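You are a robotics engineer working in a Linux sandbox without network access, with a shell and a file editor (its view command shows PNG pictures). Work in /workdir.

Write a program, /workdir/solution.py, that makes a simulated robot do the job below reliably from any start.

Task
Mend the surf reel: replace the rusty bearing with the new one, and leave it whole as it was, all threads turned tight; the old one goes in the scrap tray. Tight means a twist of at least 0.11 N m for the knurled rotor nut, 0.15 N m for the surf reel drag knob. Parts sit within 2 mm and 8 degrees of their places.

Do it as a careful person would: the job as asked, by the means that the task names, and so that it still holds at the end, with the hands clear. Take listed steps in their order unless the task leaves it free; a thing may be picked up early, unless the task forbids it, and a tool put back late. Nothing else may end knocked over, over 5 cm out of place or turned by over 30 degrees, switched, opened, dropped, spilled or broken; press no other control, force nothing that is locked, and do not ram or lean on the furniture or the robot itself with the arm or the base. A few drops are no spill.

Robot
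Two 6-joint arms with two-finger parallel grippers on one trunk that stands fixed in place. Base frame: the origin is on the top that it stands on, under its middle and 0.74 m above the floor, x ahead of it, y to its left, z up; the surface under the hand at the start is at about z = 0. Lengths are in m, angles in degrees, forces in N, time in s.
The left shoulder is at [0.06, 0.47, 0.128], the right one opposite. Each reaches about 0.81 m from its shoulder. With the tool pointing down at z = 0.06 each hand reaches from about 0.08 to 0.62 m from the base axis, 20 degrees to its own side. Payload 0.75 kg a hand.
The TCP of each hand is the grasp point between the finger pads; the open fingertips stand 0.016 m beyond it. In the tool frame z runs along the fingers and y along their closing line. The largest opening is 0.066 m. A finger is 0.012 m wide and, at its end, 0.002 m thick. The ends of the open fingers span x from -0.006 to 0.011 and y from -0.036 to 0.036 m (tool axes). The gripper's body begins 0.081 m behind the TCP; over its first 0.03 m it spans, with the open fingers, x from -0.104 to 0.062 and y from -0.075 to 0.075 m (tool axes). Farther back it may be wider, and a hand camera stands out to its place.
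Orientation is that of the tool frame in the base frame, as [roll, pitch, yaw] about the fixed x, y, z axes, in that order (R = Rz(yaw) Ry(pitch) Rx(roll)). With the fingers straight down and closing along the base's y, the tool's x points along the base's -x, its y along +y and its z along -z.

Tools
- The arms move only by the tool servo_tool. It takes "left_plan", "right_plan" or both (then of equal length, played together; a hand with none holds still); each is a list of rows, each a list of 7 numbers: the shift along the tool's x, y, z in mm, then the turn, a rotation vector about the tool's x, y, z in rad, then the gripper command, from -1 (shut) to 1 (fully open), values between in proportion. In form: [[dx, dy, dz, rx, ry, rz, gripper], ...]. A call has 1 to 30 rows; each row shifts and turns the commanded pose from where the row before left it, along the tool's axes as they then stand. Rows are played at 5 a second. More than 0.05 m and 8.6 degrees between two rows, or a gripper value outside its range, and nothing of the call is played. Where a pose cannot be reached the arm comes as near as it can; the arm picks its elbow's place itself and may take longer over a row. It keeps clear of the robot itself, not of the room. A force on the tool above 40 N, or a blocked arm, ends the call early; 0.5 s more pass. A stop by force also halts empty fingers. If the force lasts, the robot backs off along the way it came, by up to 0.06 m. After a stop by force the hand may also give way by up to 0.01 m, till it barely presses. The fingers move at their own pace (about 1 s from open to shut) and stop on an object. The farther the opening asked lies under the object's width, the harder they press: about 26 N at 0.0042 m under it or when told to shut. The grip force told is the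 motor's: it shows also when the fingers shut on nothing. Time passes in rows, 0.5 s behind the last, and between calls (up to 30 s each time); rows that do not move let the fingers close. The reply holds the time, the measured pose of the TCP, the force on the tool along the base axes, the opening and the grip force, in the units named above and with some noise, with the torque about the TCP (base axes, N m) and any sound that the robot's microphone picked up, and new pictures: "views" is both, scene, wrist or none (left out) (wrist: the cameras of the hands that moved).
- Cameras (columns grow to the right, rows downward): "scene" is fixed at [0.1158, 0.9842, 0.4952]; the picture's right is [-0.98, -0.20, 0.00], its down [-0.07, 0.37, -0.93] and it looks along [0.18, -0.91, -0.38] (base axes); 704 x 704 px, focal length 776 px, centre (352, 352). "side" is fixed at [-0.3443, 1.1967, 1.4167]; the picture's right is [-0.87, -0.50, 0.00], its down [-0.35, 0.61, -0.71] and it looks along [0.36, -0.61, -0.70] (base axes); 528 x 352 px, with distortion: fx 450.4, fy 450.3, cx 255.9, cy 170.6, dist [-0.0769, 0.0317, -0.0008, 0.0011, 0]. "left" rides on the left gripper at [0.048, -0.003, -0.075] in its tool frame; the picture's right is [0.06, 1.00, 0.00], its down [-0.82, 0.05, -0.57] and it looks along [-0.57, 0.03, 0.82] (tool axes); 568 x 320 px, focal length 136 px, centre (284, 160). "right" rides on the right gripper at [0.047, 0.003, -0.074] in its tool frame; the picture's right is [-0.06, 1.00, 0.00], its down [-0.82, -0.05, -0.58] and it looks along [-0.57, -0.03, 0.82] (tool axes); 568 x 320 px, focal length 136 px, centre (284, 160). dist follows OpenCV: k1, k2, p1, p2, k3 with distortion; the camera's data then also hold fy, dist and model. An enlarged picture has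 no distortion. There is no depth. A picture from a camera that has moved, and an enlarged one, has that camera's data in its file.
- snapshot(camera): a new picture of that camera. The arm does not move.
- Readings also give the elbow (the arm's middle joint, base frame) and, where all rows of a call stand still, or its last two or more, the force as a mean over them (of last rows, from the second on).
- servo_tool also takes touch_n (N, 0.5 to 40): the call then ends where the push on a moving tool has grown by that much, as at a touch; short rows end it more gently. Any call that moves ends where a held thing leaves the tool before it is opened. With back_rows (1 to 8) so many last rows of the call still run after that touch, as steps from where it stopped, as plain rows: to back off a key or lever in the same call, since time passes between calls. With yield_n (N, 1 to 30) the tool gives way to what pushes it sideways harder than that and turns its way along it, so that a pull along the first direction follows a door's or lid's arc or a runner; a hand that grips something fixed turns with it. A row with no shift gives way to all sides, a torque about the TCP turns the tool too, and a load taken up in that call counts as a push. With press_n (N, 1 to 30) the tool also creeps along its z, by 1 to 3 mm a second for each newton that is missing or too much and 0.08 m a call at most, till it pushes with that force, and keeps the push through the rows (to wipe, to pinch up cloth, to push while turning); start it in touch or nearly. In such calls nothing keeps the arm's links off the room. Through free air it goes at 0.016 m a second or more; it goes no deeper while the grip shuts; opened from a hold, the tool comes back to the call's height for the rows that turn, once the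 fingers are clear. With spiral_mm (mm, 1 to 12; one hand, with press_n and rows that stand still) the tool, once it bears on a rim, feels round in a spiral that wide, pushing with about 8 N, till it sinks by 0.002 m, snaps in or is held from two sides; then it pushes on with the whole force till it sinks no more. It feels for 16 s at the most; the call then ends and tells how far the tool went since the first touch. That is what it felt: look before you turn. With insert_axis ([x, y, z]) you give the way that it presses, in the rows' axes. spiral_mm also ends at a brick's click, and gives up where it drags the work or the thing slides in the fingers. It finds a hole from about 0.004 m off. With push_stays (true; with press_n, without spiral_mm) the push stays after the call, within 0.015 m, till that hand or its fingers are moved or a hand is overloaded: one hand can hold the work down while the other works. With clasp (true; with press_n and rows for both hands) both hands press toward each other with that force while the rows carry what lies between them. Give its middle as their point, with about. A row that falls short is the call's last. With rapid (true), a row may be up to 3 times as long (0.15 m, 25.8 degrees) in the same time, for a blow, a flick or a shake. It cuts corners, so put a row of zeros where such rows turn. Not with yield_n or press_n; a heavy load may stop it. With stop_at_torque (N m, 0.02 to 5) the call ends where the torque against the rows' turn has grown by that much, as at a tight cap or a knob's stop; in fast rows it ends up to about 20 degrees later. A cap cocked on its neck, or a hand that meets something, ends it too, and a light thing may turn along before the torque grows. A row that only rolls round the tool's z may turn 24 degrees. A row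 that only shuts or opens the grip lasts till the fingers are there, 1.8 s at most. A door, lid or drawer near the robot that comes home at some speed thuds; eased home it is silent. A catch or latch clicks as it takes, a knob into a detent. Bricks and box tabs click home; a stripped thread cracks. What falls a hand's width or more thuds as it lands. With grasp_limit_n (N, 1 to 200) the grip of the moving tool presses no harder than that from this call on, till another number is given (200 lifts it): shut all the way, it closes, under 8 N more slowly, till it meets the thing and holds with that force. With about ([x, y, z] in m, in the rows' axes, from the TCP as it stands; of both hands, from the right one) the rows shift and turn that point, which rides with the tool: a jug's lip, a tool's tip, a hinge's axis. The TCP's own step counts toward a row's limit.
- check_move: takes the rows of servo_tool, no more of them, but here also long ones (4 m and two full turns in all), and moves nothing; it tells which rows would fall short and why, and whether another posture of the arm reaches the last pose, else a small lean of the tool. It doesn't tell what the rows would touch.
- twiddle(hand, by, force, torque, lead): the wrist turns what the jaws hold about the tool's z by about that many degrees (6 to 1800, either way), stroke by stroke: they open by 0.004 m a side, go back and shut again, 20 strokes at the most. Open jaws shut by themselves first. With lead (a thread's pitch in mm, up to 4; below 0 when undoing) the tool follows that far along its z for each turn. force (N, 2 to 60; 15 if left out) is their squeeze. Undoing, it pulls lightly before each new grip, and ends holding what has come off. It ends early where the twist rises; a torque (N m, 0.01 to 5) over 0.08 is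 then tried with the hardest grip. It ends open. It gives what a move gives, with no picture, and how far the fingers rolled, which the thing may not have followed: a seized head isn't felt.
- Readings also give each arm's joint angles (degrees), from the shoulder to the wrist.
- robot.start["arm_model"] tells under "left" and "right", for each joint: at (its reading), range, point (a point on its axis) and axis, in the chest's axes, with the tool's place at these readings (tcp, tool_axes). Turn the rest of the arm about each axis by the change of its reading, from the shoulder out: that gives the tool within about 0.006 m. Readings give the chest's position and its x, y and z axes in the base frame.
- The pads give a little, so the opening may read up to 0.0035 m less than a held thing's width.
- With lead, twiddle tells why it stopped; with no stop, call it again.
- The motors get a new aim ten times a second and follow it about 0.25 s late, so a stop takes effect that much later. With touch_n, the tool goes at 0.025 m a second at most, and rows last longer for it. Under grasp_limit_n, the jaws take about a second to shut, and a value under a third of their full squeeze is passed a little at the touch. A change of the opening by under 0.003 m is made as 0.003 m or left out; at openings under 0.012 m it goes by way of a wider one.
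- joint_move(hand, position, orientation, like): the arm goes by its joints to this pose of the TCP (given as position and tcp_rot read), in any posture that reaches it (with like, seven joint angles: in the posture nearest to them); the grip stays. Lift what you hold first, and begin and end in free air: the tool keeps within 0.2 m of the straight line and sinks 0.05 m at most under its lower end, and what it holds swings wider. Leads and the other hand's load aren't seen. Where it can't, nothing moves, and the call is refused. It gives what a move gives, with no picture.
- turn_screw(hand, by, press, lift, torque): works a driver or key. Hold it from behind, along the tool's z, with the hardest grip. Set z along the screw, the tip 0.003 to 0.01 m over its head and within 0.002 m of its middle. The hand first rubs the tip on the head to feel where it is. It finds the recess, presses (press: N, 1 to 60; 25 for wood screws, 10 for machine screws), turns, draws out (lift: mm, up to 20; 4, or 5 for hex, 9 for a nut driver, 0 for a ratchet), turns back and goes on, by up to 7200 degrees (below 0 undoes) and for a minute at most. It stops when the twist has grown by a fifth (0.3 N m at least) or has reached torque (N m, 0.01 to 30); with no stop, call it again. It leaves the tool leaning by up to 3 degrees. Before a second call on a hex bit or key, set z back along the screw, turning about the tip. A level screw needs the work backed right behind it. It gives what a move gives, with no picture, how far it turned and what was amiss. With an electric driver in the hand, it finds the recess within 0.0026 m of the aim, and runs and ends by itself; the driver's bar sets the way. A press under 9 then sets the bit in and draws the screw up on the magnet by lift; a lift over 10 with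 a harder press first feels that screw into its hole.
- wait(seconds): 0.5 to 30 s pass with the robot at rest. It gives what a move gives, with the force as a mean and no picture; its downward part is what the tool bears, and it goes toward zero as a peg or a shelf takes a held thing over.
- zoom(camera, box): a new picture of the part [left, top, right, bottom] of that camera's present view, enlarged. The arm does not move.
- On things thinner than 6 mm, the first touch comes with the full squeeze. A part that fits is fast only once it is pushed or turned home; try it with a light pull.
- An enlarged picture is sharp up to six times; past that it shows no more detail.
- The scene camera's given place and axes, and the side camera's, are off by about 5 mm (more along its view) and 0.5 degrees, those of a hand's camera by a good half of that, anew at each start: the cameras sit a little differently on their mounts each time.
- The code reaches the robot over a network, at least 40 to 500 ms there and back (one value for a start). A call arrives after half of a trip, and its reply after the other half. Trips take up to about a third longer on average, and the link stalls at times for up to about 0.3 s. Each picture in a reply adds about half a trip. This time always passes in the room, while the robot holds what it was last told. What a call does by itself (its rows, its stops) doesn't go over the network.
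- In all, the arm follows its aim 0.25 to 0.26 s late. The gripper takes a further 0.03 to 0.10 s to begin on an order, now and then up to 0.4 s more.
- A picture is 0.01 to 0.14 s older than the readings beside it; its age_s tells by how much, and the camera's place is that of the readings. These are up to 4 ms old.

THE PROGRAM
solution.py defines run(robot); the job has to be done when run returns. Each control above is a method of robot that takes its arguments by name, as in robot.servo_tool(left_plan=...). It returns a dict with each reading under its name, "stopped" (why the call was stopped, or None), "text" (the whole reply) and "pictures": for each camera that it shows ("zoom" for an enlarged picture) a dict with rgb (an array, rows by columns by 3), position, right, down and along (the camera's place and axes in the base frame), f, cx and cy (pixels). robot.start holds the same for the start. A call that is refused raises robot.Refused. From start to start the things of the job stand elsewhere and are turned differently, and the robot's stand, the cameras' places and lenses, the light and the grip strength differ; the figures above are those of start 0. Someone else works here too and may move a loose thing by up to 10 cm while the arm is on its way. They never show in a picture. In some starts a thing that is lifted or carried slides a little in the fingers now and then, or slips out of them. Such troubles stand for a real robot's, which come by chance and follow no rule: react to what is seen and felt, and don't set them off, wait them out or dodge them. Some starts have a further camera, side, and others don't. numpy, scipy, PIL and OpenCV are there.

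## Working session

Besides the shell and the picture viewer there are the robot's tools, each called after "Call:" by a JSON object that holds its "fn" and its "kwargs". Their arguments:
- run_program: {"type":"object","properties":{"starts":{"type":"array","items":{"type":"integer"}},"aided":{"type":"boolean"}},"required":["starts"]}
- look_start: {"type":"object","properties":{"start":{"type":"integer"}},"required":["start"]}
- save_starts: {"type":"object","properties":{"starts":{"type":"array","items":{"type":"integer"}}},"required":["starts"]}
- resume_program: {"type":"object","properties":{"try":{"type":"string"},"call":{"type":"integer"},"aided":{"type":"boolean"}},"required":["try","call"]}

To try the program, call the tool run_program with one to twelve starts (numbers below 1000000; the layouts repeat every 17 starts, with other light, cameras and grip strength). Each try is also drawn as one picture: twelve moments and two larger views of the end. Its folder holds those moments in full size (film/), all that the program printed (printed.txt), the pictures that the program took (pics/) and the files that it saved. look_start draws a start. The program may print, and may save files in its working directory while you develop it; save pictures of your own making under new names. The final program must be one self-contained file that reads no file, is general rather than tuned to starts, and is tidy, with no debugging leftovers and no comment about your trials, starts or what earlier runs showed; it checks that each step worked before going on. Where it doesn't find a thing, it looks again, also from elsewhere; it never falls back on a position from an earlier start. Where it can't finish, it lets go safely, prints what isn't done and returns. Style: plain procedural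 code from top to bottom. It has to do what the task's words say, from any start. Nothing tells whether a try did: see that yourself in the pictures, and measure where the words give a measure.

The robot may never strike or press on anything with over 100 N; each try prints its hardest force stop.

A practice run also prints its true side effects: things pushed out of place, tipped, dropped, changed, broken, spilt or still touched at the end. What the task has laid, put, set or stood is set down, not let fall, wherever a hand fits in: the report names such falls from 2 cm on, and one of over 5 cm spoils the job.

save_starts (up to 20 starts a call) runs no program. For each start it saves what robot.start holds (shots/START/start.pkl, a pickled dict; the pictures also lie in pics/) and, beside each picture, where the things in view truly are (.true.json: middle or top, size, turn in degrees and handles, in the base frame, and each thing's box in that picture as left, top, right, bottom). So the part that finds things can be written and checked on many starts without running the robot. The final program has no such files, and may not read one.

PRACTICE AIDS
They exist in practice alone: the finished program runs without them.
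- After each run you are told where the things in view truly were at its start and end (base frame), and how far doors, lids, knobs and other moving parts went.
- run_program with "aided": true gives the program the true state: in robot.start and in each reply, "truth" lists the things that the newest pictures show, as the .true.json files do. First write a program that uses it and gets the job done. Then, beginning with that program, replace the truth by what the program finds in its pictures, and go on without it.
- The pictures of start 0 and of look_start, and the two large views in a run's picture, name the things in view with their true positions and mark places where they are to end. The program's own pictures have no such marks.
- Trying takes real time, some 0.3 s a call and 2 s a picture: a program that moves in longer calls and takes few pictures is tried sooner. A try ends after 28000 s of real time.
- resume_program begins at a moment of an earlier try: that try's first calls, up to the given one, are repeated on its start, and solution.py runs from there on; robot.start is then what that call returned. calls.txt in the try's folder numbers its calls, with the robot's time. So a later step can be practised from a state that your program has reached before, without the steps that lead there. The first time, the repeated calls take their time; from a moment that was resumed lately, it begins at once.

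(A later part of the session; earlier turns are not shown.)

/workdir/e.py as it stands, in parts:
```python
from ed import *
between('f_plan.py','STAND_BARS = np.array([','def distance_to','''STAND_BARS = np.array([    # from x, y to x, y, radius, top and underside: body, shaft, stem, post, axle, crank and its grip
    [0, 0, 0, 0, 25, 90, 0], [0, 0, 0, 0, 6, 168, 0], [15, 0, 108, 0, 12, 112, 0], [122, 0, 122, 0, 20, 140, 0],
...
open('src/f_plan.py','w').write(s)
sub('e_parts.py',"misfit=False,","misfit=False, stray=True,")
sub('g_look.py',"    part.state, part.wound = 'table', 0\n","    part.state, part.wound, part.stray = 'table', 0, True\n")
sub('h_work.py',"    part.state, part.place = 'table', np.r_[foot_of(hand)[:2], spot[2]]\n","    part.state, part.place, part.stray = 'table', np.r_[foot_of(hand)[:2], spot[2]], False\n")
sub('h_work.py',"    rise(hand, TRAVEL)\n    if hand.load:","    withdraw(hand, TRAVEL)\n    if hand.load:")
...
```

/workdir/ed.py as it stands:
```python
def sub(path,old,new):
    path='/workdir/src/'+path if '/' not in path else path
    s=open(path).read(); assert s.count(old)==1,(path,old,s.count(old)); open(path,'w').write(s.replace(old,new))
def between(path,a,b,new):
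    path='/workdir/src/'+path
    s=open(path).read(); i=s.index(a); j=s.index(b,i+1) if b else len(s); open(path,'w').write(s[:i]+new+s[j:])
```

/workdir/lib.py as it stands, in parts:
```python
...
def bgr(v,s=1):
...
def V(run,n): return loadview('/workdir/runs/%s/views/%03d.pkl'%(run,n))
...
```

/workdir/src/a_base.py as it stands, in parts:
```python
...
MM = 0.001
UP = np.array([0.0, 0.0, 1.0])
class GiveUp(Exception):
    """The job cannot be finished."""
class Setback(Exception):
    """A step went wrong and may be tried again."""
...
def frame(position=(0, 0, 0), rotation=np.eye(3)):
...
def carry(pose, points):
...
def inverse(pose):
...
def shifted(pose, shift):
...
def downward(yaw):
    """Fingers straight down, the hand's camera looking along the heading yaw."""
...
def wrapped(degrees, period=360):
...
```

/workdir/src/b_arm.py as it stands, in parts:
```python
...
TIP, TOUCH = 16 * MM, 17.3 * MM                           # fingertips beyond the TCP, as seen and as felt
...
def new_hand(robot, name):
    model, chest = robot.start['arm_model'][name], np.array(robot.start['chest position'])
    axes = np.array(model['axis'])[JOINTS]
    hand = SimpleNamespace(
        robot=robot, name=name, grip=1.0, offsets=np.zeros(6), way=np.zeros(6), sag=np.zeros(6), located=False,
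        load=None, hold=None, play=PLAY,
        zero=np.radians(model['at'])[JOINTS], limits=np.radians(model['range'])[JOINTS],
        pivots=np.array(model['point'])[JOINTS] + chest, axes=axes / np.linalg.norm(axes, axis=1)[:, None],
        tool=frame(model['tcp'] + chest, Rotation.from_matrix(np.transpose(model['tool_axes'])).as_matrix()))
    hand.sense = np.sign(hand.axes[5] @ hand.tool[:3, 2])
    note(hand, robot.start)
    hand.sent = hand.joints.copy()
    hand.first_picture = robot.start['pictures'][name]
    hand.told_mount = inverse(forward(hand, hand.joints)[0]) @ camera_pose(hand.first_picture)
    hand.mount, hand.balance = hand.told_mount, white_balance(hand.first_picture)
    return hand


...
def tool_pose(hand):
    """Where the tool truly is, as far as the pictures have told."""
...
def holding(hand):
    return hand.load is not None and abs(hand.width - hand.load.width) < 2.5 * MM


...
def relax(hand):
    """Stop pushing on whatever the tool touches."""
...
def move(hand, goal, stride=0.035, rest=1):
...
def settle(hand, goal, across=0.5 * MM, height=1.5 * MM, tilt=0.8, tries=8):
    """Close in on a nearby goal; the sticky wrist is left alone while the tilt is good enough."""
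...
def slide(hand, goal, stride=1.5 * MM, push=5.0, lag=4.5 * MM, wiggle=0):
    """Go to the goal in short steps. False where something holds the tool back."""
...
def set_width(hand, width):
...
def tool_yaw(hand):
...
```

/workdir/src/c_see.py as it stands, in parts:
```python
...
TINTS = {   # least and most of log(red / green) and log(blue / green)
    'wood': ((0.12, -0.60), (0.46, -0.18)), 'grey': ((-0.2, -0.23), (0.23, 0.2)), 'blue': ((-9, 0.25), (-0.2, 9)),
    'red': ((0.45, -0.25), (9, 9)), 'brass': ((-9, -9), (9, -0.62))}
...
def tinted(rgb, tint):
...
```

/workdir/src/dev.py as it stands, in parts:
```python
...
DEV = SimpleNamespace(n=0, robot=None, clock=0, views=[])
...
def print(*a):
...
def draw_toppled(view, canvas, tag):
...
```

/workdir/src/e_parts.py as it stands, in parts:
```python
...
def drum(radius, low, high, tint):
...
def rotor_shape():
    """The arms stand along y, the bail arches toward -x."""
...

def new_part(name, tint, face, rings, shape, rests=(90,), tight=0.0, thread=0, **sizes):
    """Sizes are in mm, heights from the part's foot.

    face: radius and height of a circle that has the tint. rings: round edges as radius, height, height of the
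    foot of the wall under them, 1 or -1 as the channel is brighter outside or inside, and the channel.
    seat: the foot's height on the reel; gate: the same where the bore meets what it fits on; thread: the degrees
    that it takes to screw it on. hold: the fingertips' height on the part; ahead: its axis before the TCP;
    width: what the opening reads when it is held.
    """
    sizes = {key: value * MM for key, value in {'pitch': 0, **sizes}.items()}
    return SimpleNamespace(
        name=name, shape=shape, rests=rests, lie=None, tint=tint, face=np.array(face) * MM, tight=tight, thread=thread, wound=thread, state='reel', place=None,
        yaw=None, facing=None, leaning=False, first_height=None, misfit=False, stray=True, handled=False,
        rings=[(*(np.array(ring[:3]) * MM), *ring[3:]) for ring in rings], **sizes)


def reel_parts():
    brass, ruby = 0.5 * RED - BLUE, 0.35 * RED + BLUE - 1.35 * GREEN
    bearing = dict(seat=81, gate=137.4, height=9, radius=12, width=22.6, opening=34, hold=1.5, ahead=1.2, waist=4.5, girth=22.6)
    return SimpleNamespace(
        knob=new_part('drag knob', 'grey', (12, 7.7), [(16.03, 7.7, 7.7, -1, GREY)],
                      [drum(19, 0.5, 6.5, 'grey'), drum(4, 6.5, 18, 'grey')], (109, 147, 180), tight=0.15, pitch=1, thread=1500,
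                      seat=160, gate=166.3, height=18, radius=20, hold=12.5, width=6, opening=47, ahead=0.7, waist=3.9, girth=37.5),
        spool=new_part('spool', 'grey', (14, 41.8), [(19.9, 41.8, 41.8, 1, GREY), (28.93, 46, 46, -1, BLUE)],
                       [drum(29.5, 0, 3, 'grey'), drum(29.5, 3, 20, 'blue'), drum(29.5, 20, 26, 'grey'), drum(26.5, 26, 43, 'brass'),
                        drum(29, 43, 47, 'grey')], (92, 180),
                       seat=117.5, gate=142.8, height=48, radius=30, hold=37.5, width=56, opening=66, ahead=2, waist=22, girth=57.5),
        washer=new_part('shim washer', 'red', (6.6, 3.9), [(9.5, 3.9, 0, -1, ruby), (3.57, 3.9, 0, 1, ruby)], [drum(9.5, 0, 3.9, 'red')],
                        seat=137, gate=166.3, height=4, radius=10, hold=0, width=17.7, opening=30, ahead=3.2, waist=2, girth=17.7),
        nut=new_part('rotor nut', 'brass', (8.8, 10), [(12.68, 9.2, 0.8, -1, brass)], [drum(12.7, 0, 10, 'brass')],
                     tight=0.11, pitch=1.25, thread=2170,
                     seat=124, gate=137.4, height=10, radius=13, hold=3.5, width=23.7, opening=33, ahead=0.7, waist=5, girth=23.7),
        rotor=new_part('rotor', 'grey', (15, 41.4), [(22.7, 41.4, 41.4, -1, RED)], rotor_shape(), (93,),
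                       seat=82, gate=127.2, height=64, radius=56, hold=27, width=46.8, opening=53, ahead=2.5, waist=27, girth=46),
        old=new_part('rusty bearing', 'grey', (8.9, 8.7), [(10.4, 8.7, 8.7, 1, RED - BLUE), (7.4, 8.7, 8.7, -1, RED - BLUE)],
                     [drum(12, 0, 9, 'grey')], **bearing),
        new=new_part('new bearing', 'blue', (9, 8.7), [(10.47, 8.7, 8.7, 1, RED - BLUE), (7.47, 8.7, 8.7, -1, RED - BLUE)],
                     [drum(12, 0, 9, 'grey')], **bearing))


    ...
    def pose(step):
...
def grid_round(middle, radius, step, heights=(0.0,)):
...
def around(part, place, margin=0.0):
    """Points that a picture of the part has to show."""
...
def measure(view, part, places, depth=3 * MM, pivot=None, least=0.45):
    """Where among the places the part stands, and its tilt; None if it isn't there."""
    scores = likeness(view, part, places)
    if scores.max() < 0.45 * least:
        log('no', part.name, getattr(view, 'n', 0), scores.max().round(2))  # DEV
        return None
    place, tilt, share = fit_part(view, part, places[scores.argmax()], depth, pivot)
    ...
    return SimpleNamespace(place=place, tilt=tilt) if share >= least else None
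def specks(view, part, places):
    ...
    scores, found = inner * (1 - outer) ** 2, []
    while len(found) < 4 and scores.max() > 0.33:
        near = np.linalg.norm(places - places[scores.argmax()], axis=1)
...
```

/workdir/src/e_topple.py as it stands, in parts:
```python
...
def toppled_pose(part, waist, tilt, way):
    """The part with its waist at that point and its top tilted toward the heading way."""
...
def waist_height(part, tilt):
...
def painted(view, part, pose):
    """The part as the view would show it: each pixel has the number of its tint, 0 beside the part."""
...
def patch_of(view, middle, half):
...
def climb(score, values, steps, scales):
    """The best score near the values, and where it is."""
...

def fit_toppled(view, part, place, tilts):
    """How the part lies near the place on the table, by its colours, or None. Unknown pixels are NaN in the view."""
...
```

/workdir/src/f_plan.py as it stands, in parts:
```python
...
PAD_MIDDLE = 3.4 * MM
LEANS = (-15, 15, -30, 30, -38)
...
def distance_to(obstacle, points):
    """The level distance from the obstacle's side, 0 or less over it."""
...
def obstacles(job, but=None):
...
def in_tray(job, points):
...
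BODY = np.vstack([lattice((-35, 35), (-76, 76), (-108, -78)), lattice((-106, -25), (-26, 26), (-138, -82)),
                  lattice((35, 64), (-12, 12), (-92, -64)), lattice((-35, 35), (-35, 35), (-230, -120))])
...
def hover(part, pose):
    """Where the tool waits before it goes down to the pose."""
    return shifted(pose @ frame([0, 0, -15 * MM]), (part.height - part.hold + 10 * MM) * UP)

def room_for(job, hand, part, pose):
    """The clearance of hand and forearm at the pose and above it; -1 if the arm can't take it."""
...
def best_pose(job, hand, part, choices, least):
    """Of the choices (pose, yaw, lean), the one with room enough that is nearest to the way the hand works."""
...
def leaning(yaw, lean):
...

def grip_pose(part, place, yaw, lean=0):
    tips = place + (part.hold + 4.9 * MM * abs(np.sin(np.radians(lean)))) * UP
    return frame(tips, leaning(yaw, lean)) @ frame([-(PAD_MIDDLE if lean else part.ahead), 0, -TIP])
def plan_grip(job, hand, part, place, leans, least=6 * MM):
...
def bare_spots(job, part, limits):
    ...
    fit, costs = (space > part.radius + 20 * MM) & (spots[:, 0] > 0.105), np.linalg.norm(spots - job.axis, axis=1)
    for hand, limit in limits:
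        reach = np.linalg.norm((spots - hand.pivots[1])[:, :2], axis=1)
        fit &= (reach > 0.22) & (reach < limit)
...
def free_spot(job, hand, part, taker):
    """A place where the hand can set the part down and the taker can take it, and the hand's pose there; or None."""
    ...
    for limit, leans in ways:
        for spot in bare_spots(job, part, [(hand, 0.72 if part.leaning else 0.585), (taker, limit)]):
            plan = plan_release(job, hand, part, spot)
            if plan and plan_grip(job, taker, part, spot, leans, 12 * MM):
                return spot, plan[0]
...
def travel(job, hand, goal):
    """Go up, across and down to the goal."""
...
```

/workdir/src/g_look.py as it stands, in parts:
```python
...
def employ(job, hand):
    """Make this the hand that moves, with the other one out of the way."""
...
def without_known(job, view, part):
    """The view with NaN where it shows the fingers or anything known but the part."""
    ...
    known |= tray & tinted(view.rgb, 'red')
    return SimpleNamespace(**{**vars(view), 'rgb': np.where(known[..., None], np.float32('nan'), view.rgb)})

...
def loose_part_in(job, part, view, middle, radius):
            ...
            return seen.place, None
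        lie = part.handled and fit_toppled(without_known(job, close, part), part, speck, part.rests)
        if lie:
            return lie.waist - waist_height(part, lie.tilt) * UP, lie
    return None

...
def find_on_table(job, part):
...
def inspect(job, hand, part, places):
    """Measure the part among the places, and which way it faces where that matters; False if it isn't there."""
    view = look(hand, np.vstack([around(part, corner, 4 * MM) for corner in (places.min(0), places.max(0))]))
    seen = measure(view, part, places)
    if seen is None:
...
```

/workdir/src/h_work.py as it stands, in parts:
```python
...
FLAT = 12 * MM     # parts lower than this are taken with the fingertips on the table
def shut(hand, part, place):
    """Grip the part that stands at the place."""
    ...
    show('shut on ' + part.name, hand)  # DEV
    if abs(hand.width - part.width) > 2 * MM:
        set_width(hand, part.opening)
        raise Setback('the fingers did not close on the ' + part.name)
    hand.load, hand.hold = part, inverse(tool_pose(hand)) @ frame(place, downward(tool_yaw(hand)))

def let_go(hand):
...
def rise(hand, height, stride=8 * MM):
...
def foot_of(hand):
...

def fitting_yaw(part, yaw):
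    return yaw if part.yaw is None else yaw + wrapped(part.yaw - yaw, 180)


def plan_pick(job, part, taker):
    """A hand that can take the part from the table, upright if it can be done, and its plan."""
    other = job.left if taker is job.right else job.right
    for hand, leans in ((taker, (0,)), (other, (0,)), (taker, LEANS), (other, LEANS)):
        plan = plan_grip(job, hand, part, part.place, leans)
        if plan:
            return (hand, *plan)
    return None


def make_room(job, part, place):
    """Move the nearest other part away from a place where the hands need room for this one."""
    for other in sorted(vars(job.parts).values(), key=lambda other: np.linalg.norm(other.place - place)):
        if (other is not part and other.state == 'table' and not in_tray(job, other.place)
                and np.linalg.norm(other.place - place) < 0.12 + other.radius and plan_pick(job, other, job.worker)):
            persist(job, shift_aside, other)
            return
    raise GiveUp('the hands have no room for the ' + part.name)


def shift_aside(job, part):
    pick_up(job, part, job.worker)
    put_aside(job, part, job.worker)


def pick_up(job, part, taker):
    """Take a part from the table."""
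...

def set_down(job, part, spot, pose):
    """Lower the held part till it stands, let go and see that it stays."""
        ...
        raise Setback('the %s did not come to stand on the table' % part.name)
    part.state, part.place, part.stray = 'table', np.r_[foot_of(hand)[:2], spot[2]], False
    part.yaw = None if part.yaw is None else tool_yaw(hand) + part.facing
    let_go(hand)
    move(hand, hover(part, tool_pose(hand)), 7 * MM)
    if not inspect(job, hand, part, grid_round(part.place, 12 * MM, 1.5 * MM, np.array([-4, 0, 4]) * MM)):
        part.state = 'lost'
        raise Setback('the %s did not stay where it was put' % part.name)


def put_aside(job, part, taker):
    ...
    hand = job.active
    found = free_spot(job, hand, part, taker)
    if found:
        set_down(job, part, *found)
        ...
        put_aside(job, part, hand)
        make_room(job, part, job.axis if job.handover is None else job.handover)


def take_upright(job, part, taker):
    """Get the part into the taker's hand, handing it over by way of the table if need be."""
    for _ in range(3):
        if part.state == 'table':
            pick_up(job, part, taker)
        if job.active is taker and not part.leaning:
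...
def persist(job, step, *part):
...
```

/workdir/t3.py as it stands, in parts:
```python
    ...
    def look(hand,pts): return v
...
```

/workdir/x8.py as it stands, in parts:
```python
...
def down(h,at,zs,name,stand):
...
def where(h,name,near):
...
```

```bash
cd /workdir && python3 - <<'E'
from ed import *
between('e_topple.py','def fit_toppled',None,'''def fit_toppled(view, part, place):
    """Where near the place the part lies toppled and how, by its colours; or None. Unknown pixels are NaN in the view."""
    size = min(part.radius, 0.04)
    view = patch_of(view, place + waist_height(part, part.rests[0]) * UP, 2.2 * size + 6 * MM)
    known, wood = np.isfinite(view.rgb[..., 0]), tinted(view.rgb, 'wood')
    worth = np.array([np.where(wood, -0.6, 0.3 * known + 0.7 * tinted(view.rgb, tint)) for tint in TINTS])
    worth[0] = 0

    def picture(values):
        return painted(view, part, toppled_pose(part, values[:3] + waist_height(part, values[3]) * UP, *values[3:]))

    def score(values):
        return np.take_along_axis(worth, picture(values)[None], 0).sum() * (1 - 0.03 * ((values[2] - place[2]) / (4 * MM)) ** 2)

    steps = np.diag([size / 4, size / 4, 0, 0, 15])[[0, 1, 4]]
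    sight = (view.pose[:3, 3] - place) / np.linalg.norm(view.pose[:3, 3] - place)
    fits = []
    for tilt in part.rests:
        rough = [climb(score, np.r_[place, tilt, way], steps, (1, 0.5)) for way in range(0, 360, 45 if tilt % 180 else 360)]
        fits += [climb(score, values, np.r_[steps, [[*4 * MM * sight, 0, 0]]], (0.5, 0.25, 0.12))
                 for _, values in sorted(rough, key=lambda fit: -fit[0])[:2]]
    log('   fits', [(int(f[1][3]), int(f[0])) for f in fits])  # DEV
    values = max(fits, key=lambda fit: fit[0])[1]
    inside = (picture(values) > 0).astype(np.uint8)
    rim = cv2.dilate(inside, np.ones((13, 13))) > cv2.dilate(inside, np.ones((5, 5)))
    shown = np.take_along_axis(worth, picture(values)[None], 0)[0][inside > 0]
    log('toppled', part.name, 'tint %.2f wood %.2f clear %.2f' % ((shown > 0.9).mean(), (shown < 0).mean(), wood[rim].sum() / max(known[rim].sum(), 0.4 * rim.sum())), (values[:3] / MM).round(1), values[3:].round())  # DEV
    draw_toppled(view, picture(values), 'lie')  # DEV
    if (shown > 0.9).mean() < 0.3 or (shown < 0).mean() > 0.35 or wood[rim].sum() < 0.6 * max(known[rim].sum(), 0.4 * rim.sum()):
        return None
    return values[:3], SimpleNamespace(tilt=int(values[3]), way=values[4])


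''')
sub('g_look.py','''    return SimpleNamespace(**{**vars(view), 'rgb': np.where(known[..., None], np.float32('nan'), view.rgb)})''',
'''    rgb, wood = view.rgb.copy(), tinted(view.rgb, 'wood')
    if wood.any():
        shade = rgb[..., 1] / np.median(rgb[wood][:, 1])
        rgb[wood & ((shade < 0.53) | (shade > 1.5))] = 128    # rust and glints have the table's hue
    rgb[known > 0] = np.nan
    return SimpleNamespace(**{**vars(view), 'rgb': rgb})''')
sub('g_look.py','''        lie = part.handled and fit_toppled(without_known(job, close, part), part, speck, part.rests)
        if lie:
            return lie.waist - waist_height(part, lie.tilt) * UP, lie
''','''        found = part.handled and fit_toppled(without_known(job, close, part), part, speck)
        if found:
            return found
''')
sub('e_parts.py',"while len(found) < 4 and scores.max() > 0.33:","while len(found) < 4 and scores.max() > 0.22:")
E
cat > t2.py <<'E'
exec(open('fake.py').read())
import sys
D=pickle.load(open('drops.pkl','rb')); P={p.name:p for p in vars(reel_parts()).values()}
for shp in ([drum(19,.5,6.5,'grey'),drum(4,6.5,18,'grey')],[drum(19.3,0,5,'grey'),drum(17,5,7.7,'grey'),drum(3,6.5,18,'grey')],[drum(18.7,0,5,'grey'),drum(3,6.5,18,'grey')]):
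  P['drag knob'].shape=shp; print()
  for r,n,t,ns in sorted(D,key=lambda d:(d[1],d[2]['tilt'])):
    if t['tilt']<130 or n!='drag knob': continue
    for kk in ns:
        v=V(r,kk); c=np.array(t['centre'])*[1,1,0]; msgs=[]
        def log(*a): msgs.append(' '.join(map(str,a)))
        f=fit_toppled(v,P[n],c); print(r[4:],t['tilt'],msgs[0],msgs[1][17:])
E
python3 t2.py
```

```text
start11 147    fits [(109, 1599), (109, 1599), (147, 1720), (147, 1720), (180, 1520)]  tint 0.95 wood 0.05 clear 1.00 [ 71.2 -29.5   0. ] [147.  17.]
start11 147    fits [(109, 1653), (109, 1653), (147, 1767), (147, 1767), (180, 1546)]  tint 0.97 wood 0.03 clear 1.00 [ 69.8 -28.8  -0.9] [147.  13.]
start11 147    fits [(109, 1150), (109, 1150), (147, 1248), (147, 1248), (180, 995)]  tint 0.96 wood 0.04 clear 0.99 [ 68.6 -28.9  -0.4] [147.  15.]
start4 147    fits [(109, 1363), (109, 1363), (147, 1651), (147, 1651), (180, 1521)]  tint 0.92 wood 0.08 clear 1.00 [ 291.9 -502.7    0.5] [147. 221.]
start4 147    fits [(109, 1382), (109, 1382), (147, 1606), (147, 1606), (180, 1458)]  tint 0.97 wood 0.03 clear 1.00 [ 292.2 -503.4   -1. ] [147. 219.]
start4 147    fits [(109, 1376), (109, 1376), (147, 1518), (147, 1518), (180, 1379)]  tint 0.95 wood 0.05 clear 1.00 [ 290.7 -502.6   -0.5] [147. 223.]
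start6 147    fits [(109, 1650), (109, 1650), (147, 2090), (147, 2090), (180, 2021)]  tint 0.95 wood 0.05 clear 1.00 [  52.5 -266.6   -1. ] [147.  82.]
start6 147    fits [(109, 1989), (109, 1989), (147, 2240), (147, 2240), (180, 2102)]  tint 0.98 wood 0.02 clear 1.00 [  53.3 -266.7   -0. ] [147. 232.]
start6 147    fits [(109, 1657), (109, 1657), (147, 1668), (147, 1668), (180, 1498)]  tint 0.99 wood 0.01 clear 1.00 [  52.5 -266.7   -0.4] [147. 232.]
start21 180    fits [(109, 1366), (109, 1366), (147, 2028), (147, 2026), (180, 2023)]  tint 0.98 wood 0.02 clear 1.00 [ 187.8 -306.8    0. ] [147. 375.]
start21 180    fits [(109, 1470), (109, 1470), (147, 2062), (147, 2062), (180, 2070)]  tint 0.98 wood 0.02 clear 1.00 [ 188.4 -306.9    0. ] [180.   0.]
start21 180    fits [(109, 1480), (109, 1480), (147, 1800), (147, 1800), (180, 1801)]  tint 0.97 wood 0.03 clear 1.00 [ 187.5 -306.8   -0.9] [180. -13.]
start3 180    fits [(109, 1385), (109, 1385), (147, 2075), (147, 2075), (180, 2087)]  tint 0.97 wood 0.03 clear 1.00 [ 211.  -345.    -0.5] [180. -15.]
start3 180    fits [(109, 1393), (109, 1393), (147, 2014), (147, 2014), (180, 2041)]  tint 0.98 wood 0.02 clear 1.00 [ 210.4 -343.7   -0.5] [180.   0.]
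start3 180    fits [(109, 1609), (109, 1609), (147, 1993), (147, 1993), (180, 1996)]  tint 0.95 wood 0.05 clear 1.00 [ 211.6 -343.8    0. ] [180.  -9.]

start11 147    fits [(109, 1594), (109, 1594), (147, 1727), (147, 1727), (180, 1492)]  tint 0.95 wood 0.05 clear 1.00 [ 71.  -29.4  -1. ] [147.  13.]
start11 147    fits [(109, 1663), (109, 1663), (147, 1777), (147, 1777), (180, 1526)]  tint 0.97 wood 0.03 clear 1.00 [ 70.6 -28.9   0. ] [147.  11.]
start11 147    fits [(109, 1147), (109, 1147), (147, 1254), (147, 1254), (180, 986)]  tint 0.95 wood 0.05 clear 0.99 [ 69.4 -28.9   0. ] [147.  19.]
start4 147    fits [(109, 1346), (109, 1346), (147, 1667), (147, 1667), (180, 1492)]  tint 0.93 wood 0.07 clear 1.00 [ 290.8 -502.8   -0.5] [147. 212.]
start4 147    fits [(109, 1386), (109, 1386), (147, 1610), (147, 1610), (180, 1438)]  tint 0.97 wood 0.03 clear 1.00 [ 291.7 -504.1   -1.4] [147. 225.]
start4 147    fits [(109, 1367), (109, 1367), (147, 1528), (147, 1528), (180, 1351)]  tint 0.96 wood 0.04 clear 1.00 [ 290.7 -503.1   -0.9] [147. 231.]
start6 147    fits [(109, 1642), (109, 1642), (147, 2104), (147, 2104), (180, 1993)]  tint 0.96 wood 0.04 clear 1.00 [  52.5 -266.6   -1. ] [147. 236.]
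start6 147    fits [(109, 1976), (109, 1976), (147, 2244), (147, 2244), (180, 2102)]  tint 0.98 wood 0.02 clear 1.00 [  53.  -267.2   -0.9] [147. 231.]
start6 147    fits [(109, 1634), (109, 1634), (147, 1650), (147, 1650), (180, 1491)]  tint 0.95 wood 0.05 clear 1.00 [  52.1 -266.7   -0.8] [ 147. -135.]
start21 180    fits [(109, 1371), (109, 1349), (147, 2020), (147, 2026), (180, 1991)]  tint 0.97 wood 0.03 clear 1.00 [ 187.7 -306.9    0. ] [147.  11.]
start21 180    fits [(109, 1470), (109, 1470), (147, 2083), (147, 2083), (180, 2054)]  tint 0.99 wood 0.01 clear 1.00 [ 188.5 -306.8   -0.5] [147.  45.]
start21 180    fits [(109, 1471), (109, 1471), (147, 1806), (147, 1803), (180, 1790)]  tint 0.97 wood 0.03 clear 1.00 [ 187.5 -306.8   -1. ] [147. 184.]
start3 180    fits [(109, 1395), (109, 1395), (147, 2073), (147, 2073), (180, 2058)]  tint 0.97 wood 0.03 clear 1.00 [ 211.6 -345.     0. ] [147.  17.]
start3 180    fits [(109, 1406), (109, 1406), (147, 2046), (147, 2046), (180, 2020)]  tint 0.98 wood 0.02 clear 1.00 [ 210.4 -343.8    0.4] [147.  11.]
start3 180    fits [(109, 1613), (109, 1613), (147, 1995), (147, 1994), (180, 1976)]  tint 0.95 wood 0.05 clear 1.00 [ 210.7 -343.7   -1. ] [147. 172.]

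start11 147    fits [(109, 1539), (109, 1539), (147, 1739), (147, 1739), (180, 1533)]  tint 0.99 wood 0.01 clear 1.00 [ 72.  -29.6   0.5] [147.  15.]
start11 147    fits [(109, 1596), (109, 1596), (147, 1785), (147, 1785), (180, 1594)]  tint 1.00 wood 0.00 clear 1.00 [ 71.  -29.1   1.4] [147.  15.]
start11 147    fits [(109, 1192), (109, 1192), (147, 1246), (147, 1246), (180, 1030)]  tint 0.99 wood 0.01 clear 1.00 [ 69.6 -28.9   0.5] [147.  17.]
start4 147    fits [(109, 1301), (109, 1301), (147, 1713), (147, 1713), (180, 1558)]  tint 0.97 wood 0.03 clear 1.00 [ 290.7 -503.4    0. ] [147. 216.]
start4 147    fits [(109, 1334), (109, 1334), (147, 1610), (147, 1610), (180, 1487)]  tint 0.98 wood 0.02 clear 1.00 [ 291.2 -504.     0.5] [147. 229.]
start4 147    fits [(109, 1343), (109, 1343), (147, 1555), (147, 1555), (180, 1410)]  tint 0.97 wood 0.03 clear 1.00 [ 290.8 -503.6    1. ] [147. 221.]
start6 147    fits [(109, 1604), (109, 1604), (147, 2118), (147, 2118), (180, 2060)]  tint 0.97 wood 0.03 clear 1.00 [  52.8 -266.8    0. ] [147.  94.]
start6 147    fits [(109, 1947), (109, 1947), (147, 2229), (147, 2229), (180, 2115)]  tint 0.98 wood 0.02 clear 1.00 [  52.8 -267.4    0. ] [147. 218.]
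start6 147    fits [(109, 1679), (109, 1679), (147, 1637), (147, 1637), (180, 1476)]  tint 0.98 wood 0.02 clear 1.00 [  56.8 -267.4    0.4] [109. 148.]
start21 180    fits [(109, 1291), (109, 1291), (147, 1993), (147, 1993), (180, 2053)]  tint 0.98 wood 0.02 clear 1.00 [ 187.7 -306.9    0.5] [180. -15.]
start21 180    fits [(109, 1397), (109, 1410), (147, 2058), (147, 2058), (180, 2080)]  tint 0.99 wood 0.01 clear 1.00 [ 188.3 -307.     0.5] [180.   2.]
start21 180    fits [(109, 1421), (109, 1421), (147, 1822), (147, 1822), (180, 1829)]  tint 0.99 wood 0.01 clear 1.00 [ 188.5 -306.9    0.5] [180.   9.]
start3 180    fits [(109, 1317), (109, 1317), (147, 2044), (147, 2044), (180, 2104)]  tint 0.99 wood 0.01 clear 1.00 [ 211.6 -345.     0. ] [180.   0.]
start3 180    fits [(109, 1329), (109, 1333), (147, 2007), (147, 2007), (180, 2042)]  tint 0.98 wood 0.02 clear 1.00 [ 209.8 -343.8    0. ] [180.  11.]
start3 180    fits [(109, 1557), (109, 1558), (147, 2049), (147, 2049), (180, 2040)]  tint 0.98 wood 0.02 clear 1.00 [ 211.7 -343.8    0.5] [147. 171.]
```

```bash
cd /workdir && python3 - <<'E'
from ed import *
sub('e_topple.py','''def fit_toppled(view, part, place):
    """Where near the place the part lies toppled and how, by its colours; or None. Unknown pixels are NaN in the view."""
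''','''def fit_toppled(view, part, place, lie=None):
    """Where near the place the part lies toppled and how, by its colours; or None. Unknown pixels are NaN in the view."""
''')
between('e_topple.py','    def score(values):\n        return np.take','    inside = (picture','''    def score(values):
        likely = 1 - 0.03 * ((values[2] - place[2]) / (4 * MM)) ** 2 + 0.015 * (values[3] == 180)
        return np.take_along_axis(worth, picture(values)[None], 0).sum() * likely

    if lie:
        starts = [np.r_[near, lie.tilt, lie.way] for near in grid_round(place, 12 * MM, 6 * MM)]
    else:
        starts = [np.r_[place, tilt, way] for tilt in part.rests for way in range(0, 360, 45 if tilt < 180 else 360)]
    steps = np.diag([size / 4, size / 4, 0, 0, 15])[[0, 1, 4]]
    sight = (view.pose[:3, 3] - place) / np.linalg.norm(view.pose[:3, 3] - place)
    rough = sorted((climb(score, start, steps, (1, 0.5)) for start in starts), key=lambda fit: -fit[0])[:6]
    _, values = max((climb(score, values, np.r_[steps, [[*4 * MM * sight, 0, 0]]], (0.5, 0.25, 0.12)) for _, values in rough),
                    key=lambda fit: fit[0])
''')
# ---- planning
sub('f_plan.py','''    return shifted(pose @ frame([0, 0, -15 * MM]), (part.height - part.hold + 10 * MM) * UP)''',
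'''    return shifted(pose @ frame([0, 0, -15 * MM]), (part.height - part.hold + (20 if part.lie else 10) * MM) * UP)''')
sub('f_plan.py','''def grip_pose(part, place, yaw, lean=0):
    tips''','''def waist_grip(part, place, tilt, yaw, lean):
    """Across the diameter of a part that has this tilt."""
    return frame(place + waist_height(part, tilt) * UP, leaning(yaw, lean)) @ frame([-PAD_MIDDLE, 0, 6 * MM - TIP])


def off_the_table(pose):
    return carry(pose, BODY)[:, 2].min() > 8 * MM


def righting(part, lean, sense):
    """How far a toppled part can be turned toward upright by leaning the hand against the sense, and the tool's pose then."""
    for turn in range(min(part.lie.tilt, 92), -1, -3):
        pose = waist_grip(part, np.zeros(3), part.lie.tilt - turn, 0, lean - sense * turn)
        if off_the_table(pose) and abs(lean - sense * turn) <= 62:
            break
    return turn, pose


def plan_righting(job, hand, part, least, turns):
    """A grip on the toppled part that lets the hand turn it by as much as possible, within the range of turns."""
    ways = [part.lie.way] if part.lie.tilt % 180 else range(0, 360, 15)
    swings = [(righting(part, sense * swing, sense)[0], sense * swing, sense) for swing in part.swings for sense in (1, -1)]
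    for turn, lean, sense in sorted(swings, key=lambda swing: (-swing[0], abs(swing[1]))):
        yaws = [way + 90 * (1 - sense) for way in ways]
        if turn >= min(turns, part.lie.tilt) and off_the_table(grip_pose(part, np.zeros(3), 0, lean)):
            plan = best_pose(job, hand, part, [(grip_pose(part, part.place, yaw, lean), yaw, lean) for yaw in yaws], least)
            if plan:
                return (*plan, sense)
    return None


def grip_pose(part, place, yaw, lean=0):
    if part.lie:
        return waist_grip(part, place, part.lie.tilt, yaw, lean)
    tips''')
sub('f_plan.py','''    for hand, limit in limits:
        reach =''','''    posts = np.min([distance_to(obstacle, spots) for obstacle in obstacles(job, part) if obstacle.top > 0.07], 0)
    elbow_room = 0.19 if part.lie else 0.13 if part.yaw is not None else 0
    costs += 4 * np.maximum(elbow_room - np.minimum(posts, job.to_tall.ravel()), 0)
    for hand, limit in limits:
        reach =''')
sub('f_plan.py','''            if plan and plan_grip(job, taker, part, spot, leans, 12 * MM):''','''            if plan and (part.lie or plan_grip(job, taker, part, spot, leans, 12 * MM)):''')
sub('f_plan.py','''[(hand, 0.72 if part.leaning else 0.585), (taker, limit)]''','''[(hand, 0.72 if part.leaning else 0.585), (taker, 0.5 if part.lie else limit)]''')
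sub('e_parts.py','rests=(90,), tight','rests=(90,), swings=(48, 42, 36, 25, 12, 0, -15, -30), tight')
sub('e_parts.py','rests=rests, lie=None,','rests=rests, swings=swings, lie=None,')
sub('e_parts.py',"rotor_shape(), (93,),","rotor_shape(), (93,), (4,),")
# ---- arm
sub('b_arm.py','abs(hand.width - hand.load.width) < 2.5 * MM','abs(hand.width - hand.span) < 2.5 * MM')
sub('b_arm.py','load=None, hold=None,','load=None, hold=None, span=None,')
# ---- looking
sub('g_look.py','''    view = look(hand, np.vstack([around(part, corner, 4 * MM) for corner in (places.min(0), places.max(0))]))
''','''    if part.lie and part.lie.tilt:
        view = without_known(job, look(hand, around(part, part.place, 35 * MM)), part)
        found = fit_toppled(view, part, part.place, part.lie)
        part.place, part.lie = found or (part.place, None)
        return bool(found)
    view = look(hand, np.vstack([around(part, corner, 4 * MM) for corner in (places.min(0), places.max(0))]))
''')
sub('e_parts.py','''    if scores.max() < 0.45 * least:''','''    if scores.max() < max(0.45 * least, part.plain):''')
sub('e_parts.py','swings=(48, 42, 36, 25, 12, 0, -15, -30), tight','swings=(48, 42, 36, 25, 12, 0, -15, -30), plain=0.0, tight')
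sub('e_parts.py','swings=swings, lie=None,','swings=swings, plain=plain, lie=None,')
sub('e_parts.py',"drum(29, 43, 47, 'grey')], (92, 180),","drum(29, 43, 47, 'grey')], (92, 180), plain=0.55,")
# ---- work
sub('h_work.py','''    if abs(hand.width - part.width) > 2 * MM:''','''    if abs(hand.width - (part.girth if part.lie else part.width)) > (3 if part.lie else 2) * MM:''')
sub('h_work.py','''    hand.load, hand.hold = part, inverse(tool_pose(hand)) @ frame(place, downward(tool_yaw(hand)))''',
'''    hand.load, hand.span, part.handled = part, hand.width, True
    hand.hold = inverse(tool_pose(hand)) @ frame(place, downward(tool_yaw(hand)))''')
between('h_work.py','def fitting_yaw','def shift_aside','''def fitting_yaw(part, yaw):
    """The yaw nearest to this one at which the fingers fit the part."""
    wanted = part.yaw if not part.lie else part.lie.way if part.lie.tilt % 180 else None
    return yaw if wanted is None else yaw + wrapped(wanted - yaw, 180)


def plan_pick(job, part, taker, least=6 * MM):
    """A hand that can take the part from the table, in the most useful way, with its pose, yaw, lean and sense of righting."""
    hands = (taker, job.left if taker is job.right else job.right)
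    if part.lie:
        plans = ((hand, plan_righting(job, hand, part, least, turn)) for turn in (60, 0) for hand in hands)
    else:
        plans = ((hand, plan_grip(job, hand, part, part.place, leans, least)) for leans in ((0,), LEANS) for hand in hands)
    return next(((hand, *plan, 0)[:5] for hand, plan in plans if plan), None)


def make_room(job, part, place):
    """Move the nearest other part away from a place where the hands need room for this one; False if there is none."""
    for other in sorted(vars(job.parts).values(), key=lambda other: np.linalg.norm(other.place - place)):
        if (other is not part and other.state == 'table' and not in_tray(job, other.place)
                and np.linalg.norm(other.place - place) < 0.12 + other.radius and plan_pick(job, other, job.worker)):
            persist(job, shift_aside, other)
            return True
    return False


''')
between('h_work.py','def pick_up','def set_down','''def way_to_pick(job, part, taker):
    """A plan for taking the part: failing the usual grip, the knob by its rim, with neighbours moved away, or with little room."""
    for least in (6 * MM,) * 4 + (3 * MM, 0):
        plan = plan_pick(job, part, taker, least)
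        if not plan and part is job.parts.knob and not part.lie:
            part.lie = SimpleNamespace(tilt=0, way=0)
            plan = plan_pick(job, part, taker, least)
            part.lie = plan and part.lie
        if plan:
            return plan
        part.stray = True
        if least > 3 * MM:
            make_room(job, part, part.place)
    raise GiveUp('the hands have no room for the ' + part.name)


def pick_up(job, part, taker):
    """Take a part from the table; a toppled one so that it is more upright when it is put down."""
    hand, pose, yaw, lean, sense = way_to_pick(job, part, taker)
    least = min(room_for(job, hand, part, pose), 6 * MM) - 3 * MM
    log('PICK', part.name, hand.name, part.place, yaw, lean, sense, room_for(job, hand, part, pose), part.lie)  # DEV
    employ(job, hand)
    set_width(hand, part.opening)
    travel(job, hand, hover(part, pose))
    settle(hand, hover(part, pose), 2 * MM, 3 * MM, 1.2)
    if not inspect(job, hand, part, grid_round(part.place, 15 * MM, 1.5 * MM, np.array([-4, 0, 4]) * MM)):
        part.state = 'lost'
        raise Setback('the %s is not where it was' % part.name)
    pose = grip_pose(part, part.place, fitting_yaw(part, yaw), lean)
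    if abs(fitting_yaw(part, yaw) - yaw) > 20 or room_for(job, hand, part, pose) < least:
        raise Setback('the %s has to be taken another way' % part.name)
    settle(hand, hover(part, pose), 1.2 * MM, 4 * MM, 1.2)
    flat = part.height < FLAT and not part.lie
    near = shifted(pose, (4.5 if flat else 5 if part.lie else 0) * MM * UP)
    move(hand, near, 6 * MM)
    settle(hand, near, 0.6 * MM, 1.2 * MM, 1)
    if flat or part.lie:
        slide(hand, shifted(pose, -(9 if flat else 1) * MM * UP))
        relax(hand)
    if flat:
        part.place = np.r_[part.place[:2], carry(tool_pose(hand), [[-1.5 * MM, 0, TOUCH], [8.3 * MM, 0, TOUCH]])[:, 2].min()]
    shut(hand, part, part.place)
    if part.lie:
        turn, release = righting(part, lean, sense)
        hand.hold, part.yaw = inverse(release) @ frame(np.zeros(3), downward(0)), None
        log('righting by', turn)  # DEV
    part.state, part.leaning = 'held', bool(lean or part.lie)
    part.facing = None if part.yaw is None else part.yaw - tool_yaw(hand)
    rise(hand, tool_pose(hand)[2, 3] + 10 * MM, 5 * MM)


''')
sub('h_work.py','''    part.state, part.place, part.stray = 'table', np.r_[foot_of(hand)[:2], spot[2]], False
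    part.yaw = None if part.yaw is None else tool_yaw(hand) + part.facing
    let_go(hand)
    move(hand, hover(part, tool_pose(hand)), 7 * MM)
    if not inspect(job, hand, part, grid_round(part.place, 12 * MM, 1.5 * MM, np.array([-4, 0, 4]) * MM)):
        part.state = 'lost'
        raise Setback('the %s did not stay where it was put' % part.name)
''','''    toppled = bool(part.lie)
    part.state, part.place, part.stray, part.lie = 'table', np.r_[foot_of(hand)[:2], spot[2]], False, None
    part.yaw = None if part.yaw is None else tool_yaw(hand) + part.facing
    let_go(hand)
    move(hand, shifted(hover(part, tool_pose(hand)), 10 * MM * toppled * UP), 7 * MM)
    if toppled or not inspect(job, hand, part, grid_round(part.place, 12 * MM, 1.5 * MM, np.array([-4, 0, 4]) * MM)):
        part.state = 'lost'
        find_on_table(job, part)
''')
sub('h_work.py','''    found = free_spot(job, hand, part, taker)
    if found:''','''    taker = hand if part.lie else taker
    found = free_spot(job, hand, part, taker)
    if found:''')
sub('h_work.py','''        make_room(job, part, job.axis if job.handover is None else job.handover)
''','''        if not make_room(job, part, job.axis if job.handover is None else job.handover):
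            raise GiveUp('the hands have no place to hand over the ' + part.name)
''')
sub('h_work.py','''    for _ in range(3):
        if part.state == 'table':
            pick_up(job, part, taker)''','''    for _ in range(6):
        if part.state == 'table':
            pick_up(job, part, taker)''')
E
python3 t3.py | cut -c1-150 | grep -v "0 -> (array([^)]*), None)"; grep -n "part.stray\|\.stray" src/*.py
```

```text
start1 drag knob 0 -> (array([ 81., -48.,   1.]), (109, 229)) 0.8s []
start23 drag knob 109 -> (array([ -7., -11.,   0.]), (180, -17)) 0.3s []
start11 drag knob 147 -> (array([-4.,  2.,  0.]), (180, -17)) 0.3s []
start4 drag knob 147 -> (array([-2.,  1.,  1.]), (147, 227)) 0.3s []
start6 drag knob 147 -> (array([ 0., -1.,  1.]), (180, 2)) 0.3s []
start21 drag knob 180 -> (array([-6., -2.,  1.]), (180, 11)) 0.3s []
start3 drag knob 180 -> (array([  6., -11.,   1.]), (180, -11)) 0.3s []
start1 rotor 93 -> (array([-18.,  99.,   0.]), None) 0.0s []
start3 rotor 93 -> (array([ 8.,  2., -3.]), (93, 195)) 0.8s []
start4 rotor 93 -> (array([ 2.,  5., -3.]), (93, -79)) 0.7s []
start6 rotor 93 -> (array([-5.,  7., -3.]), (93, 264)) 0.6s []
start11 rotor nut 90 -> (array([-1.,  0., -2.]), (90, 6)) 0.5s []
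start23 rotor nut 90 -> (array([-2., -7.,  0.]), (90, 129)) 0.2s []
start1 rusty bearing 0 -> (array([113., -96.,   1.]), (90, 178)) 0.6s []
start12 rusty bearing 0 -> (array([-1., -1.,  1.]), (90, -17)) 0.2s []
start20 rusty bearing 0 -> None 0.8s []
start23 rusty bearing 0 -> None 0.2s []
start4 rusty bearing 180 -> (array([ 46., 115.,   0.]), (90, 30)) 0.5s []
start6 rusty bearing 180 -> None 0.6s []
start4 shim washer 90 -> None 0.6s []
start1 shim washer 153 -> (array([ 1., -1., -0.]), None) 0.0s []
start21 spool 92 -> (array([-6.,  1., -1.]), (92, -38)) 0.4s []
start4 spool 92 -> (array([-5.,  1., -1.]), (92, 294)) 0.3s []
start20 spool 166 -> (array([  7., -12.,   1.]), (180, -2)) 0.4s []
start23 spool 169 -> (array([ 4., -3.,  1.]), (180, -8)) 0.4s []
start1 spool 180 -> (array([ 2.,  1., -0.]), (180, 19)) 0.3s []
start11 spool 180 -> (array([ 5., -5.,  0.]), (180, -9)) 0.4s []
start12 spool 180 -> (array([0., 1., 0.]), (180, 4)) 0.4s []
start18 spool 180 -> (array([ 2., -1.,  1.]), (180, -2)) 0.4s []
start3 spool 180 -> (array([3., 4., 0.]), (180, 19)) 0.4s []
start6 spool 180 -> (array([-2.,  0.,  0.]), (180, 8)) 0.3s []
src/f_plan.py:214:    kept_clear = [other.place for other in vars(job.parts).values() if other.state == 'table' and other.stray and other is not part]
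src/g_look.py:199:    part.state, part.wound, part.stray, part.yaw = 'table', 0, True, None
src/h_work.py:74:        part.stray = True
src/h_work.py:127:    part.state, part.place, part.stray, part.lie = 'table', np.r_[foot_of(hand)[:2], spot[2]], False, None
```

```bash
cd /workdir && python3 - <<'E'
exec(open('lib.py').read())
a=cv2.imread('start0/pics/000_scene.png'); b=cv2.resize(cv2.imread('start0/pics/000_side.png'),(1056,704))
c=np.hstack([bgr(V('041_start1',k).rgb) for k in (24,25,26)])
top=np.hstack([a,b]); out=np.zeros((704+320,1760,3),np.uint8); out[:704]=top; out[704:,:1704]=c
cv2.imwrite('m.png',out)
E
```

```text
(no output)
```

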